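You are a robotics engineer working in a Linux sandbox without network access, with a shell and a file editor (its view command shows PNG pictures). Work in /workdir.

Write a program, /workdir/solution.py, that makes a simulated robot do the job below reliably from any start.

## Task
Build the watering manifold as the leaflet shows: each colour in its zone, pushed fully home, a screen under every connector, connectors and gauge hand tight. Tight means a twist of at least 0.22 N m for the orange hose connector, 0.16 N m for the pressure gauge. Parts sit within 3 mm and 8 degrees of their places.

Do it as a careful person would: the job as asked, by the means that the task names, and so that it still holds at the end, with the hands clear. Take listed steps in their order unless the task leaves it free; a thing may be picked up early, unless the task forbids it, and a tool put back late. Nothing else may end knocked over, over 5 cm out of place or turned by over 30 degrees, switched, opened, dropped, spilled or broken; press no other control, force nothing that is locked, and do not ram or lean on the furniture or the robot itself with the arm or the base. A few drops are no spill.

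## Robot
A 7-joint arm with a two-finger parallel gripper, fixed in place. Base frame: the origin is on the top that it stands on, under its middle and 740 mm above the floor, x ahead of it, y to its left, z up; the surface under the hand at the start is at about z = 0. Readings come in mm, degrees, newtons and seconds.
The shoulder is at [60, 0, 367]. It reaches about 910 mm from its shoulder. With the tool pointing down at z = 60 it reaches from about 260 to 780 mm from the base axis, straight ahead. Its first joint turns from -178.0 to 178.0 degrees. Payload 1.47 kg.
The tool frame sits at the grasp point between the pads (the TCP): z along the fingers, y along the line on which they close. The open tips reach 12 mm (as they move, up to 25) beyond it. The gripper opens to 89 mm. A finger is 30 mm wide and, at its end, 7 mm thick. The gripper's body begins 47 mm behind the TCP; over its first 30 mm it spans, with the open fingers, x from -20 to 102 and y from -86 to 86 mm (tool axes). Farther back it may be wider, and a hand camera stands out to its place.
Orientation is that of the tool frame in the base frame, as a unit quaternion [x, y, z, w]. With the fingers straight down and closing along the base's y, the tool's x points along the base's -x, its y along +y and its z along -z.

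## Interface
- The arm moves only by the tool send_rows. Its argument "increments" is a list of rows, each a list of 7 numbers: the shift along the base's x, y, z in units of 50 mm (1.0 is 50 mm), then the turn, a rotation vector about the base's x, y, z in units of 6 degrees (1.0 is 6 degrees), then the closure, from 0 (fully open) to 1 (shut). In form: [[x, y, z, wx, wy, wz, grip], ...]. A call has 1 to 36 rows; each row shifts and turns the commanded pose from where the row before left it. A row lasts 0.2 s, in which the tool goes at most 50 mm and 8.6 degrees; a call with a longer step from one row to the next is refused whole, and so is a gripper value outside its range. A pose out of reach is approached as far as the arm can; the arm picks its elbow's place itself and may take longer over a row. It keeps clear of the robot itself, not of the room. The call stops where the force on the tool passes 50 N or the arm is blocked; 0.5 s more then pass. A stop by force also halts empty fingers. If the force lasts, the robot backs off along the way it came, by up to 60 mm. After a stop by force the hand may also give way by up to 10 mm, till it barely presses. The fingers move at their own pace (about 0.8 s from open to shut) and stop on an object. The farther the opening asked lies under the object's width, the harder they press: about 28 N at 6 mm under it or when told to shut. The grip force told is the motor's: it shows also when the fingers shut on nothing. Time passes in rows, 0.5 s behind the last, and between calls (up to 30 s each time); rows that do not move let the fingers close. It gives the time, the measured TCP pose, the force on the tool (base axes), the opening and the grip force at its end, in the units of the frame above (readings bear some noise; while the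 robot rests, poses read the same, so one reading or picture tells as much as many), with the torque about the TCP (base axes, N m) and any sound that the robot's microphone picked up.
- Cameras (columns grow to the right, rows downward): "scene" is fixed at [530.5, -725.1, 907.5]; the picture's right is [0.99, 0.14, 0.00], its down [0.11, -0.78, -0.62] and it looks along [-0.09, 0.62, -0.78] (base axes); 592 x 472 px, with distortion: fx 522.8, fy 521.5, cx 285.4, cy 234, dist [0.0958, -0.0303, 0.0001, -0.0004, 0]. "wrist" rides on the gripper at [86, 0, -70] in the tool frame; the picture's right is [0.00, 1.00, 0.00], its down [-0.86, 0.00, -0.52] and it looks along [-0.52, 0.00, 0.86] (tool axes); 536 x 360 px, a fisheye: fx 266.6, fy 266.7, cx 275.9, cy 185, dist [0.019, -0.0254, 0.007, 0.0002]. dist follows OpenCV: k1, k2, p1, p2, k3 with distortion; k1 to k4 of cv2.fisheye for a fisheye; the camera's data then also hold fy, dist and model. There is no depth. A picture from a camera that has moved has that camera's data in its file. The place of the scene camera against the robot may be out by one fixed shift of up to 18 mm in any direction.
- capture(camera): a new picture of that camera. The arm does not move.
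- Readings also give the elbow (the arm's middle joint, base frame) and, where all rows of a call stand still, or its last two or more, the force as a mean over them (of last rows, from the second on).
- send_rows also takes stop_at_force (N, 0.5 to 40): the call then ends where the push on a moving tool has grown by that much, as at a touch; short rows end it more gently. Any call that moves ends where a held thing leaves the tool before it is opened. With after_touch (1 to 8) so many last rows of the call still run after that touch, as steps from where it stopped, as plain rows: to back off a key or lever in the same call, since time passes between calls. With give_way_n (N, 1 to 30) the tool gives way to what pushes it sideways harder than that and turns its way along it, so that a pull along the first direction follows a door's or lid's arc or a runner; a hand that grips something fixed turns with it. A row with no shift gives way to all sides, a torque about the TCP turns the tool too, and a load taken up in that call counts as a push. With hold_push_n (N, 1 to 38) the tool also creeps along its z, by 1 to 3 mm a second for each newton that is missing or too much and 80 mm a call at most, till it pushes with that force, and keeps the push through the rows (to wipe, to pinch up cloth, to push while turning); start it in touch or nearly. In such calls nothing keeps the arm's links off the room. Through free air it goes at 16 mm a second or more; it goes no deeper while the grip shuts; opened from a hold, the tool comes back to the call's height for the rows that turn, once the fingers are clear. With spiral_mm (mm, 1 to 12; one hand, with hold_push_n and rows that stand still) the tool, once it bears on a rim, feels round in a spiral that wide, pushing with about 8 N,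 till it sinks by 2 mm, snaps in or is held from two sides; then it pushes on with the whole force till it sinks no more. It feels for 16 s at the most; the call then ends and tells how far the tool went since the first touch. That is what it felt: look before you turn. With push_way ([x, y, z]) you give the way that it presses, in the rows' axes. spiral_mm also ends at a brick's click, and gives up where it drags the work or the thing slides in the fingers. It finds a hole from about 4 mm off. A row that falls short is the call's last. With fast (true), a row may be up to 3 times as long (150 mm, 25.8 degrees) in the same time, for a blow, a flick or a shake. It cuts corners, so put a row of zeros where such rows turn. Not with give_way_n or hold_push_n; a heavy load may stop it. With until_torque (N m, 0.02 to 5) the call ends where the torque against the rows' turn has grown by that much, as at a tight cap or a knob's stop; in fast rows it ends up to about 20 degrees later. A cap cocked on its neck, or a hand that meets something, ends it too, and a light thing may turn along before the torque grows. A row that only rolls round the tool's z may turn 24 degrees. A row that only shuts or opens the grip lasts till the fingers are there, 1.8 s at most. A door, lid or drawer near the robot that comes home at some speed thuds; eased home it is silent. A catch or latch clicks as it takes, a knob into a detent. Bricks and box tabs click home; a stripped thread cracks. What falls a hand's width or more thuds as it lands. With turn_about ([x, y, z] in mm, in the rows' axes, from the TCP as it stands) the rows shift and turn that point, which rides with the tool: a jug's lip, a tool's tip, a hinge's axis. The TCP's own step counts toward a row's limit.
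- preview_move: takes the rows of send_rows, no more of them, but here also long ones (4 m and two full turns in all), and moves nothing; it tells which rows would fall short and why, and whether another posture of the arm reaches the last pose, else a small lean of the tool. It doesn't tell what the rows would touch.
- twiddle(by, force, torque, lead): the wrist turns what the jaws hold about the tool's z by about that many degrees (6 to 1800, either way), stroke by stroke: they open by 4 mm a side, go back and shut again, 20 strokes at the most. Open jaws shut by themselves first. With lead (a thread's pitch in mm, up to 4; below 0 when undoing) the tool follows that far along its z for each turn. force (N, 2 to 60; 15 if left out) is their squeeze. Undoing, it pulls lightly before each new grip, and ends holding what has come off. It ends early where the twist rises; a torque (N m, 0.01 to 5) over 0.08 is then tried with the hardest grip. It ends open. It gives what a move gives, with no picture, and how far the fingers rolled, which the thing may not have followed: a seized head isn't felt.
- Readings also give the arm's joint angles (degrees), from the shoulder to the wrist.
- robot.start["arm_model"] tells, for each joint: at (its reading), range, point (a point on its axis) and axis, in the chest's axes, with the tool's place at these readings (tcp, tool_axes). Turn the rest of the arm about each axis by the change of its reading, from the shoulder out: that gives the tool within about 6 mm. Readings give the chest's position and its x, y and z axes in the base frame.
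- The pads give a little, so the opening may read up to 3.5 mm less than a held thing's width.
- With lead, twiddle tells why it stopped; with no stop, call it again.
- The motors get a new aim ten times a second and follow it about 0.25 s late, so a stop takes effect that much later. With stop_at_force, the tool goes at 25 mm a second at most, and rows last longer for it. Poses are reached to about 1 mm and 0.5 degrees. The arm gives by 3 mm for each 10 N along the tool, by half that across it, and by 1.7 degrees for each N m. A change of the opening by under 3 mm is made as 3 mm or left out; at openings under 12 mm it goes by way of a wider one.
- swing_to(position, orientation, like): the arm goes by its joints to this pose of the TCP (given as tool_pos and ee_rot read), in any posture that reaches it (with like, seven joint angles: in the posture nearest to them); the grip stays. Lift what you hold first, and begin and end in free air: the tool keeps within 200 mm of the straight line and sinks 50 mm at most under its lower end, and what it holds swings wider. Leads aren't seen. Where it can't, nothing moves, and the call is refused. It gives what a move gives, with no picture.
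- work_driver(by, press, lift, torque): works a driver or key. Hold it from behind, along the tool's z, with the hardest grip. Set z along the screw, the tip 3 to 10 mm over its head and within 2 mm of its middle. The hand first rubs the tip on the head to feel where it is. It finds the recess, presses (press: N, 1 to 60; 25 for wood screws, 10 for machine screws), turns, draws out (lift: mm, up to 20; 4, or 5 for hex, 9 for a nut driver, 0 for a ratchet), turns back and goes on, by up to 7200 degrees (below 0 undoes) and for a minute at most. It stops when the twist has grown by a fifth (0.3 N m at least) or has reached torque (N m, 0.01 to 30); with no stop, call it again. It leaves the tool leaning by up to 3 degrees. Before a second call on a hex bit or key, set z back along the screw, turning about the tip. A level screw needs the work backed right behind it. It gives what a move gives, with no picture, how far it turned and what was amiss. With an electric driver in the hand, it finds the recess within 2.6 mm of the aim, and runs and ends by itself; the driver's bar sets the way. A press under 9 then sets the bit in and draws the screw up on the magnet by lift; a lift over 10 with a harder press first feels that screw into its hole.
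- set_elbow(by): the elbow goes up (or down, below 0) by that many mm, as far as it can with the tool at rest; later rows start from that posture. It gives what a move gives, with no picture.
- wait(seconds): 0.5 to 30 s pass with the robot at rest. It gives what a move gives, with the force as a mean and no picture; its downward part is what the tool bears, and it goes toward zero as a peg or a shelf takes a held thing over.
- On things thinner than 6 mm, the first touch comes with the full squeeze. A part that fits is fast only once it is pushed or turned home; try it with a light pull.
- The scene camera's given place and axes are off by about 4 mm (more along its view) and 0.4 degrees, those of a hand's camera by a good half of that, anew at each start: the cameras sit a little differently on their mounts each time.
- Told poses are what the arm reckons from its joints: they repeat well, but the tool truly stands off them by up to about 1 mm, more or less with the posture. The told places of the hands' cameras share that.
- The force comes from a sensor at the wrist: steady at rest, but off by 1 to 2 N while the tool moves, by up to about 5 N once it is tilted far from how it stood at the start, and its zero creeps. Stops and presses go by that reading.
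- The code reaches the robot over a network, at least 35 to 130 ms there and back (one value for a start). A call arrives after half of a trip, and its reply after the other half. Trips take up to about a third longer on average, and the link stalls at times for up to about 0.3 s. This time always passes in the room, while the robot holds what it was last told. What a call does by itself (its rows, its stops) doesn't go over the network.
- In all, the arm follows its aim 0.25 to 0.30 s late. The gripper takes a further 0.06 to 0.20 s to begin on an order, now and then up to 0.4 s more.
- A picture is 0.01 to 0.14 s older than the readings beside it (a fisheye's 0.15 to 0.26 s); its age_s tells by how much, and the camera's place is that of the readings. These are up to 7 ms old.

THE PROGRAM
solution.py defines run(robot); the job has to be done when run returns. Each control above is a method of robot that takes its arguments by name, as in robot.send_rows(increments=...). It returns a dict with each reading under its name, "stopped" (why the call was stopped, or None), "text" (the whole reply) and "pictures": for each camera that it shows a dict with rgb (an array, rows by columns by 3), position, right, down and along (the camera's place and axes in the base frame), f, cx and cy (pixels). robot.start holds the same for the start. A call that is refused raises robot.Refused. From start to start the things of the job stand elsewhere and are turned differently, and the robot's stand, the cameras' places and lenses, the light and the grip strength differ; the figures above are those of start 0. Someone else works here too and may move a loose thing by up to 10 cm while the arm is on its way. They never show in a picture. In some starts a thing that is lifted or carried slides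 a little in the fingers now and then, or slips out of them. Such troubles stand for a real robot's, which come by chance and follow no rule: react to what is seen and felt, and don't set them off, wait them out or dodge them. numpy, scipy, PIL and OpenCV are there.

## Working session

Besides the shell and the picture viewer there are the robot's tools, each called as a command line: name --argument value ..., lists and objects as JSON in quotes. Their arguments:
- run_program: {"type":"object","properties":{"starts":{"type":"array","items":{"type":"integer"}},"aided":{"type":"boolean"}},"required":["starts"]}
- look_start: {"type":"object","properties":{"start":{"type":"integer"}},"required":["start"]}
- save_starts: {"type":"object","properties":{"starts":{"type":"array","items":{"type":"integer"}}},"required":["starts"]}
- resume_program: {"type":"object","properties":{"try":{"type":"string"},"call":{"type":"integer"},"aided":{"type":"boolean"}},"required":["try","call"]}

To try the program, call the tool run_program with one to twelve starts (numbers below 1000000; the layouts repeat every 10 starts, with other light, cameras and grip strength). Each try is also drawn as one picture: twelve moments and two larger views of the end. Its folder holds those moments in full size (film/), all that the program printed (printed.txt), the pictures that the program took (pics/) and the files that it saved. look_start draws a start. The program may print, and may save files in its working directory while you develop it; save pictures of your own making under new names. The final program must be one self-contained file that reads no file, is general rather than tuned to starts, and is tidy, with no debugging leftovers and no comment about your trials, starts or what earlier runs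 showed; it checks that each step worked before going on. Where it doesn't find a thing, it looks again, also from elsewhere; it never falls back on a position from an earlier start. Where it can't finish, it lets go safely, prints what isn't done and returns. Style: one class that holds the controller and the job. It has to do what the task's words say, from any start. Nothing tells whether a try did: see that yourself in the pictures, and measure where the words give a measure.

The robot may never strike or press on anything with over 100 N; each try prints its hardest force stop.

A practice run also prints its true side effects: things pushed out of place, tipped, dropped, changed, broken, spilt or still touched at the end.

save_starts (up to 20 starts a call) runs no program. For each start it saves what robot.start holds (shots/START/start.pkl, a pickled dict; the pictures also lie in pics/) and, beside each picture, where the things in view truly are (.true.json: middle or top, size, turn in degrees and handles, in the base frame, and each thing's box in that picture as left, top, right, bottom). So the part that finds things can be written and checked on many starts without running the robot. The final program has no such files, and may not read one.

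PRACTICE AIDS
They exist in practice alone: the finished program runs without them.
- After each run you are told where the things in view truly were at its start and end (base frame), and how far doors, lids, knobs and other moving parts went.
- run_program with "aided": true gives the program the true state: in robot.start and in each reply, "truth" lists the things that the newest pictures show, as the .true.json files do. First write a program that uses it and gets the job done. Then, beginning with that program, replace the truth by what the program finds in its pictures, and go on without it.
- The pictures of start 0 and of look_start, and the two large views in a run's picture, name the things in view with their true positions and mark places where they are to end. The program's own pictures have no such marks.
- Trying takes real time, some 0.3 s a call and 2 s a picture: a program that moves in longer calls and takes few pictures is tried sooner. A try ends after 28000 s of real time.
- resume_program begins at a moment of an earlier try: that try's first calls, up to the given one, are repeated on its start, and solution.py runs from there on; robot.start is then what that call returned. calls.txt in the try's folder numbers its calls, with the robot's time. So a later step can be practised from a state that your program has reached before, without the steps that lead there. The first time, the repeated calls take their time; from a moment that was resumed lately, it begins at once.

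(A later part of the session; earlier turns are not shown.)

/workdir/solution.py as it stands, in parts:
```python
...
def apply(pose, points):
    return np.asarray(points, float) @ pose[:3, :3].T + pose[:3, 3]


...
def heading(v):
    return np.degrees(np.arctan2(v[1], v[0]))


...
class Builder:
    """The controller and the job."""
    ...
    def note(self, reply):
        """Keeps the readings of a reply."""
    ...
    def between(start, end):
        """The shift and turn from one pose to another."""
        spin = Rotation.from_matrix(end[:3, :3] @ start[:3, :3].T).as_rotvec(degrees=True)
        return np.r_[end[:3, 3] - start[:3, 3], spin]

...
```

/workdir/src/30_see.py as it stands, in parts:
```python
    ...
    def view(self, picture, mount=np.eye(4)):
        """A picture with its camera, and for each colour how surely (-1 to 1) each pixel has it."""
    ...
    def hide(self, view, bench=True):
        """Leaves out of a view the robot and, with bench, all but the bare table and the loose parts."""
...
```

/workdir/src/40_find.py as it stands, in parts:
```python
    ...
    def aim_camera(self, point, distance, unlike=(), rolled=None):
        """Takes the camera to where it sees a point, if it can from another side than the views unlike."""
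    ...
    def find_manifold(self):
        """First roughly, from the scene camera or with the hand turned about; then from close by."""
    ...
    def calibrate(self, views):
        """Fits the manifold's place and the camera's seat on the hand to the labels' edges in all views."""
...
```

```bash
cd /workdir && ls dev runs v | head -150 && cat dev/off.py dev/geo.py dev/last.sh dev/mont.py dev/t4.py
```

```text
dev:
base0.py
col.py
geo.py
kin0.py
last.sh
leaf.py
m1.py
m2.py
m3.py
mont.py
off.py
t1.py
t2.py
t3.py
t4.py
x_carve.py
x_common.py
x_r.py

runs:
002_start1
003_start2
004_start2
005_start3
006_start2
007_start2
008_start2
009_start2
010_start2
011_start2
012_start2
013_start2
014_start2
015_start2
016_start2
017_start2
018_start2
019_start2
020_start2
021_start2
022_start2
023_start2
024_start2
025_start2
026_start2
027_start2

v:
a.png
b.png
carve.npz
# offline harness: Builder on a saved start
import glob,pickle,json,time,numpy as np,cv2,sys
np.set_printoptions(precision=2, suppress=True, linewidth=200)
exec(''.join(open(f).read() for f in sorted(glob.glob('/workdir/src/*.py'))),globals())
class Mock:
    class Refused(Exception): pass
    def __init__(s,n): s.start=pickle.load(open(f'/workdir/shots/{n}/start.pkl','rb'))
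def pic(f):
    f=f.replace('.png',''); d=json.load(open(f+'.json')); d['rgb']=cv2.imread(f+'.png')[...,::-1].copy(); return d
def save(f,im): cv2.imwrite(f,np.ascontiguousarray(np.clip(im,0,255).astype(np.uint8)[...,::-1]))
def tile(ims,cols):
    h=max(i.shape[0] for i in ims);w=max(i.shape[1] for i in ims)
    ims=[np.pad(i,((0,h-i.shape[0]),(0,w-i.shape[1]),(0,0))) for i in ims]
    while len(ims)%cols: ims.append(np.zeros_like(ims[0]))
    return np.vstack([np.hstack(ims[k:k+cols]) for k in range(0,len(ims),cols)])
import numpy as np, cv2, json
from scipy.spatial.transform import Rotation as Rot
np.set_printoptions(precision=2, suppress=True, linewidth=200)
def load(f):
    f=f.replace('.png','')
    d=json.load(open(f+'.json')); d['rgb']=cv2.imread(f+'.png')[...,::-1].copy(); return d
def axes(c): 
    M=np.array([c['right'],c['down'],c['along']],float); u,_,v=np.linalg.svd(M); return u@v
def proj(c,P):
    P=np.asarray(P,float); q=(P-np.array(c['position']))@axes(c).T; k=c['dist']
    if c['model']=='fisheye':
        r=np.hypot(q[...,0],q[...,1])+1e-9; t=np.arctan2(r,q[...,2]); t2=t*t
        s=t*(1+t2*(k[0]+t2*(k[1]+t2*(k[2]+t2*k[3]))))/r; x=q[...,0]*s;y=q[...,1]*s
    else:
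        x=q[...,0]/q[...,2];y=q[...,1]/q[...,2];r2=x*x+y*y;s=1+r2*(k[0]+r2*(k[1]+r2*k[4]))
        x,y=x*s+2*k[2]*x*y+k[3]*(r2+2*x*x),y*s+k[2]*(r2+2*y*y)+2*k[3]*x*y
    return np.stack([c['f']*x+c['cx'],c['fy']*y+c['cy']],-1)
def plane(c,o,ex,ey,xr,yr,res):
    xs=np.arange(*xr,res);ys=np.arange(*yr,res)
    P=np.array(o,float)+xs[None,:,None]*np.array(ex,float)+ys[:,None,None]*np.array(ey,float)
    uv=proj(c,P).astype(np.float32); return cv2.remap(c['rgb'],uv[...,0],uv[...,1],cv2.INTER_CUBIC)
def grid(im,xr,yr,res,step=10):
    im=im.copy()
    for x in range(int(np.ceil(xr[0]/step))*step,int(xr[1]),step):
        u=int(round((x-xr[0])/res)); im[:,u]=im[:,u]*.6+np.array([0,255,255])*.4; cv2.putText(im,str(x),(u+1,10),0,.33,(255,255,0),1)
    for y in range(int(np.ceil(yr[0]/step))*step,int(yr[1]),step):
        u=int(round((y-yr[0])/res)); im[u]=im[u]*.6+np.array([0,255,255])*.4; cv2.putText(im,str(y),(0,u+10),0,.33,(255,255,0),1)
    return im
def save(f,im): cv2.imwrite(f,np.ascontiguousarray(im[...,::-1]))
#!/bin/bash
cut -c1-${1:-230} $(ls -d /workdir/runs/* | tail -1)/printed.txt
import sys,cv2,numpy as np,glob
# usage: mont.py out cols scale files...
out,cols,sc=sys.argv[1],int(sys.argv[2]),float(sys.argv[3])
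ims=[]
for f in sys.argv[4:]:
    i=cv2.imread(f); i=cv2.resize(i,None,fx=sc,fy=sc,interpolation=cv2.INTER_CUBIC if sc>1 else cv2.INTER_AREA)
    cv2.putText(i,f.split('/')[-1][:12],(3,14),0,.5,(0,255,255),1); ims.append(i)
h=max(i.shape[0] for i in ims);w=max(i.shape[1] for i in ims)
ims=[np.pad(i,((0,h-i.shape[0]),(0,w-i.shape[1]),(0,0))) for i in ims]
while len(ims)%cols: ims.append(np.zeros_like(ims[0]))
cv2.imwrite(out,np.vstack([np.hstack(ims[k:k+cols]) for k in range(0,len(ims),cols)]))
from off import *
for s in range(20):
    b=Builder(Mock(s)); out=[]
    for c in ('scene','wrist'):
        t=time.time(); v=b.view(b.robot.start['pictures'][c]); q,p=b.spot_manifold(v)
        out.append('%s %.2f %s %.1f (%.1fs)'%(c,q,p[:2,3].round(),heading(p[:3,0]),time.time()-t))
    print(s,*out)
```

```bash
cd /workdir && cat dev/x_common.py | head -120; cat dev/x_r.py; ls shots/2 shots/2/pics 2>/dev/null; cat shots/2/pics/*scene*.true.json | head -c 3500
```

```text
    # ---- dev only
    def __init__(self, robot, M):
        self.robot=robot; self.random=np.random.default_rng(0); self.held=None
        self.learn_arm(); self.note(robot.start); self.aim=self.pose.copy(); self.M=M
        self.closure=float(np.clip(1-self.gap/self.FULL_GAP,0,1)) if robot.start['grasp_force']<5 else 1.0
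        self.extra=[self.solid(M@shift(0,-135,12),(150,45,13))]
    def solids(self):
        M=self.M; s=self.solid
        return [s(M@shift(0,0,-500),(3e3,3e3,500)),s(M@shift(0,850,0),(3e3,500,3e3)),
          s(M@shift(0,133,0)@turn(X,-26.8)@shift(0,60,148),(212,60,150)),s(M@shift(-760,150,0)@turn(X,-26.8)@shift(0,60,148),(245,60,150)),
          s(shift(0,52,85),(137,185,16)),s(shift(0,0,35),(0,0,35),135),s(shift(-90,180,500),(0,0,500),40),s(shift(60,0,170),(0,0,70),60),
          s(M@shift(0,0,6),(185,50,6)),s(M@shift(0,0,34),(175,17,34))]+self.extra
    def part_balls(self,kind,pose):
        return np.array([[*apply(pose,(0,0,z)),20] for z in (10,35,60)])
    def show(self,t=''):
        r=self.reply; print(t,'t',r['clock'],r['tool_pos'],'F',r['contact_force'],'T',r['torque'],'gap',r['finger_gap'],r['grasp_force'],[ (k,v) for k,v in r.items() if k not in STD and k!='mean force' and 'as much as' not in str(v)],'STOP' if r['stopped'] else '')
    def truth(self,name):
        r=self.robot.capture(camera='wrist')
        for t in r.get('truth',[]):
            if name in t['name']: print('   truth',t['name'],t['centre'],t['yaw'],t['tilt'],t['foot_top_z'])
    def go(self,ways,costs=None):
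        ways=np.array(ways); costs=np.zeros(len(ways)) if costs is None else np.array(costs,float)
        r=self.hand_room(ways[:,0],self.riding(),self.solids()); costs=np.where(r>3,costs,np.inf)
        c,i,q=self.choose(ways,costs); self.travel(q); print('go',round(c,1),i,q.round(),'err',(self.joints-q).round()); return i
STD={'stopped','text','clock','tool_pos','ee_rot','contact_force','torque','finger_gap','grasp_force','joint angles','elbow',"joints allow a turn about the tool's z of",'chest position','chest axes','truth','pictures'}
np.set_printoptions(precision=2, suppress=True, linewidth=200)
class P: kind='x'
def pulltest(b,name,lim=12,n=8):
    for k in range(n):
        b.send([[0,0,1.5,0,0,0],[0]*6,[0]*6])
        if b.force[2]<-lim: break
    b.show('pulled %d'%k); b.truth(name)
def side_fit(b,W,g,seat,name,opening,under=False):
    b.open_to(opening); i=b.go([[shift(z=60)@g,shift(z=30)@g,g]]); b.truth(name)
    b.glide(g); b.trim(g); b.show('at'); b.open_to(0); b.show('shut')
    b.in_hand=inverse(b.pose)@W; b.held=P
    b.glide(shift(z=90)@g)
    T=[shift(*seat)@turn(Z,a)@inverse(b.in_hand) for a in range(0,360,15)]
    T=[t for t in T if t[1,2]<0.01]
    i=b.go([[shift(z=z)@t for z in (40,10,-20)]+[shift(z=-15)@t@shift(z=-35)] for t in T]); t=T[i]
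    b.glide(shift(z=6)@t); b.trim(shift(z=6)@t); b.show('over'); b.truth(name)
    b.line(shift(z=-25)@t,step=1,stop_at_force=3); b.show('touch depth %.1f'%(t[2,3]-b.pose[2,3]))
    if t[2,3]-b.pose[2,3]<8:
        b.send(np.zeros((3,6)),hold_push_n=10,spiral_mm=4,push_way=[0,0,-1]); b.show('spiral')
    b.truth(name); return t
def tr(b,name,near=None):
    r=b.robot.capture(camera='wrist'); L=[t for t in r.get('truth',[]) if name in t['name']]
    if not L:
        r=b.robot.capture(camera='scene'); L=[t for t in r.get('truth',[]) if name in t['name']]
    if near is not None: L.sort(key=lambda t:np.linalg.norm(np.array(t['centre'][:2])-near[:2]))
    print('   truth',L[0]); return L[0]
def hover(b,name,poses,near=None,opening=50):
    b.open_to(opening)
    t=tr(b,name,near)
    for k in range(4):
        G=poses(t); i=b.go([[shift(z=70)@g,shift(z=30)@g,g] for g in G]); b.robot.wait(seconds=3)
        u=tr(b,name,np.array(t['centre']))
        if np.abs(np.array(u['centre'])-t['centre']).max()<2: return G[i],u
        t=u
def put(b,seat,rot=range(0,360,15)):
    T=[shift(*seat)@turn(Z,a)@inverse(b.in_hand) for a in rot]
    if len(T)>1: T=[t for t in T if t[1,2]<0.01]
    i=b.go([[shift(z=z)@t for z in (40,10,-20)]+[shift(z=-15)@t@shift(z=-35)] for t in T]); t=T[i]
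    b.glide(shift(z=6)@t); b.trim(shift(z=6)@t); b.show('over')
    b.line(shift(z=-25)@t,step=1,stop_at_force=3); b.show('touch depth %.1f'%(t[2,3]-b.pose[2,3]))
    if t[2,3]-b.pose[2,3]<8:
        b.send(np.zeros((3,6)),hold_push_n=10,spiral_mm=4,push_way=[0,0,-1]); b.show('spiral')
    return t
def yaws(b,*names,near=(580,63)):
    r=b.robot.capture(camera='wrist'); out=[]
    for n in names:
        L=[t for t in r.get('truth',[]) if n in t['name'] and np.hypot(t['centre'][0]-near[0],t['centre'][1]-near[1])<30]
        out+=[(n,t['yaw'],t['foot_top_z'][0],t['tilt']) for t in L]
    print('      ',out)
def run(robot):
    b=Builder(robot,shift(460,63,-2)@turn(Z,180))
    b.open_to(45); b.send([[0,0,0,0,0,20]]*9); h=heading(-b.pose[:3,0]); t=hand([580,63,177.5],h); b.glide(t); b.trim(t)
    for d,dz in ((6,0),(8,0),(10,0),(12,0),(8,4)):
        b.open_to(0); b.glide(t@shift(y=d,z=dz))
        for k in range(2):
            b.send([[0,0,0,0,0,-3]]*4)
            print('side',d,'T',b.reply['torque'],'F',b.force,b.pose[:3,3],b.reply.get('heard')); yaws(b,'conn','valve','riser')
        b.glide(hand([580,63,177.5],heading(-b.pose[:3,0]))); b.open_to(45); b.glide(t); b.trim(t)
    yaws(b,'conn','valve','riser')
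shots/2:
pics
start.pkl

shots/2/pics:
000_scene.json
000_scene.png
000_scene.true.json
000_wrist.json
000_wrist.png
000_wrist.true.json
{"time_s": 0.0, "things": [{"name": "filter screen", "centre": [570.0, 243.0, 7.0], "size": [25.0, 25.0, 18.0], "yaw": 10.0, "tilt": 0, "foot_top_z": [-2.0, 16.0], "box": [262, 250, 276, 264]}, {"name": "filter screen", "centre": [363.0, 126.0, 7.0], "size": [25.0, 25.0, 18.0], "yaw": -149.0, "tilt": 0, "foot_top_z": [-2.0, 16.0], "box": [401, 276, 417, 290]}, {"name": "filter screen", "centre": [407.0, -24.0, 7.0], "size": [25.0, 25.0, 18.0], "yaw": -169.0, "tilt": 0, "foot_top_z": [-2.0, 16.0], "box": [433, 228, 447, 241]}, {"name": "white riser", "centre": [711.0, 258.0, 11.0], "size": [27.0, 27.0, 62.0], "yaw": -162.0, "tilt": 90, "foot_top_z": [-2.0, 25.0], "box": [196, 212, 227, 241]}, {"name": "red shut-off valve", "centre": [218.0, 172.0, 14.0], "size": [39.0, 53.0, 66.0], "yaw": 81.0, "tilt": 90, "foot_top_z": [-16.0, 44.0], "box": [450, 321, 503, 367]}, {"name": "orange hose connector", "centre": [460.0, -5.0, 18.0], "size": [35.0, 35.0, 40.0], "yaw": -70.0, "tilt": 0, "foot_top_z": [-2.0, 38.0], "box": [405, 213, 418, 233]}, {"name": "grey riser", "centre": [587.0, 323.0, 11.0], "size": [27.0, 27.0, 76.0], "yaw": -55.0, "tilt": 90, "foot_top_z": [-2.0, 25.0], "box": [202, 262, 251, 283]}, {"name": "blue shut-off valve", "centre": [346.0, -20.0, 14.0], "size": [39.0, 53.0, 66.0], "yaw": 1.0, "tilt": 90, "foot_top_z": [-16.0, 44.0], "box": [456, 235, 488, 264]}, {"name": "orange hose connector", "centre": [675.0, 72.0, 18.0], "size": [35.0, 35.0, 40.0], "yaw": 149.0, "tilt": 0, "foot_top_z": [-2.0, 38.0], "box": [289, 184, 307, 207]}, {"name": "purple riser", "centre": [618.0, -6.0, 11.0], "size": [27.0, 27.0, 90.0], "yaw": 94.0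, "tilt": 90, "foot_top_z": [-2.0, 25.0], "box": [324, 180, 367, 208]}, {"name": "green shut-off valve", "centre": [294.0, 366.0, 14.0], "size": [39.0, 53.0, 66.0], "yaw": 180.0, "tilt": 90, "foot_top_z": [-16.0, 44.0], "box": [313, 361, 363, 415]}, {"name": "orange hose connector", "centre": [459.0, 296.0, 18.0], "size": [35.0, 35.0, 40.0], "yaw": 144.0, "tilt": 0, "foot_top_z": [-2.0, 38.0], "box": [280, 287, 303, 316]}, {"name": "pressure gauge", "centre": [317.0, 270.0, 20.0], "size": [50.0, 50.0, 43.0], "yaw": 60.0, "tilt": 0, "foot_top_z": [-2.0, 41.0], "box": [356, 317, 393, 354]}, {"name": "plywood screen holder", "centre": [460.0, 183.0, 11.0], "size": [270.0, 50.0, 25.0], "yaw": 180.0, "tilt": 0, "foot_top_z": [-2.0, 23.0], "box": [275, 234, 414, 326]}, {"name": "manifold leaflet", "centre": [460.0, -166.0, 131.0], "size": [420.0, 193.0, 265.0], "yaw": -180.0, "tilt": 0, "foot_top_z": [-2.0, 263.0], "box": [346, 54, 597, 268]}]}
```

View /workdir/start0/pics/000_scene.png

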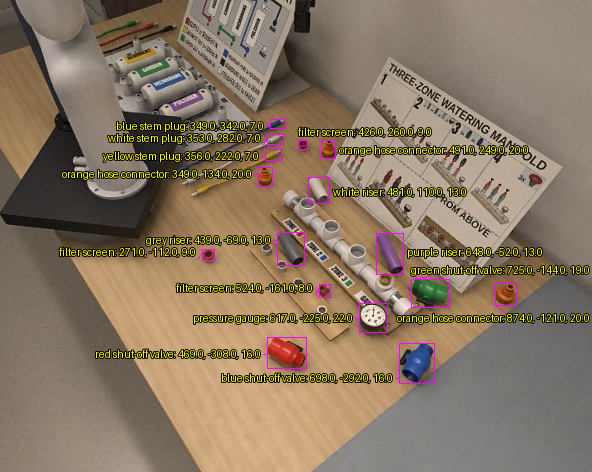

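```bash
cd /workdir && cat > src/45_survey.py <<'EOF'
    def measure_manifold(self):
        """Looks at the labels from four sides, with the hand turned four ways."""
        views = []
        for x, rolled in ((-60, 0), (60, 90), (60, 180), (-60, 270)):
            views.append(self.aim_camera(apply(self.manifold, (x, self.LABEL_Y, 15)), 210, views, rolled))
        return self.calibrate([self.hide(view, bench=False) for view in views])

    def sweep(self):
        spots = ((-240, 50), (-240, -200), (0, -210), (210, -200), (210, 50), (0, 40))
        return [self.hide(self.aim_camera(apply(self.manifold, (x, y, 0)), 330)) for x, y in spots]

EOF
cat > dev/x_collect.py <<'EOF'

import pickle, time
def run(robot):
    b = Builder(robot); rec = []; t0 = time.time()
    look = b.look
    def logged():
        b.note(robot.wait(seconds=0.5)); r = robot.capture(camera="wrist")
        v = b.view(r["pictures"]["wrist"], b.mount); v.tool, v.gap, v.joints = b.pose, b.gap, b.joints
        rec.append(dict(pic=r["pictures"]["wrist"], tool=b.pose, gap=b.gap, joints=b.joints, truth=r.get("truth"), tag=tag[0], M=b.manifold))
        print(tag[0], 'clock', b.reply['clock'], 'real %.0f cpu %.0f' % (time.time() - t0, time.process_time()), b.joints)
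        return v
    b.look = logged; tag = ['find']
    try:
        b.find_manifold(); print('rough', b.manifold[:3, 3], heading(b.manifold[:3, 0]))
        tag[0] = 'cal'; rough = b.manifold
        try:
            print(b.measure_manifold())
        except Setback as e:
            print('SETBACK', e); b.manifold = rough; b.mount = np.eye(4)
        print('fine', b.manifold[:3, 3], heading(b.manifold[:3, 0]), b.between(np.eye(4), b.mount))
        tag[0] = 'sweep'; b.sweep()
    finally:
        pickle.dump(dict(start=robot.start, rec=rec), open('rec.pkl', 'wb'))
EOF
cat src/*.py dev/x_collect.py > solution.py
```

```text
(no output)
```

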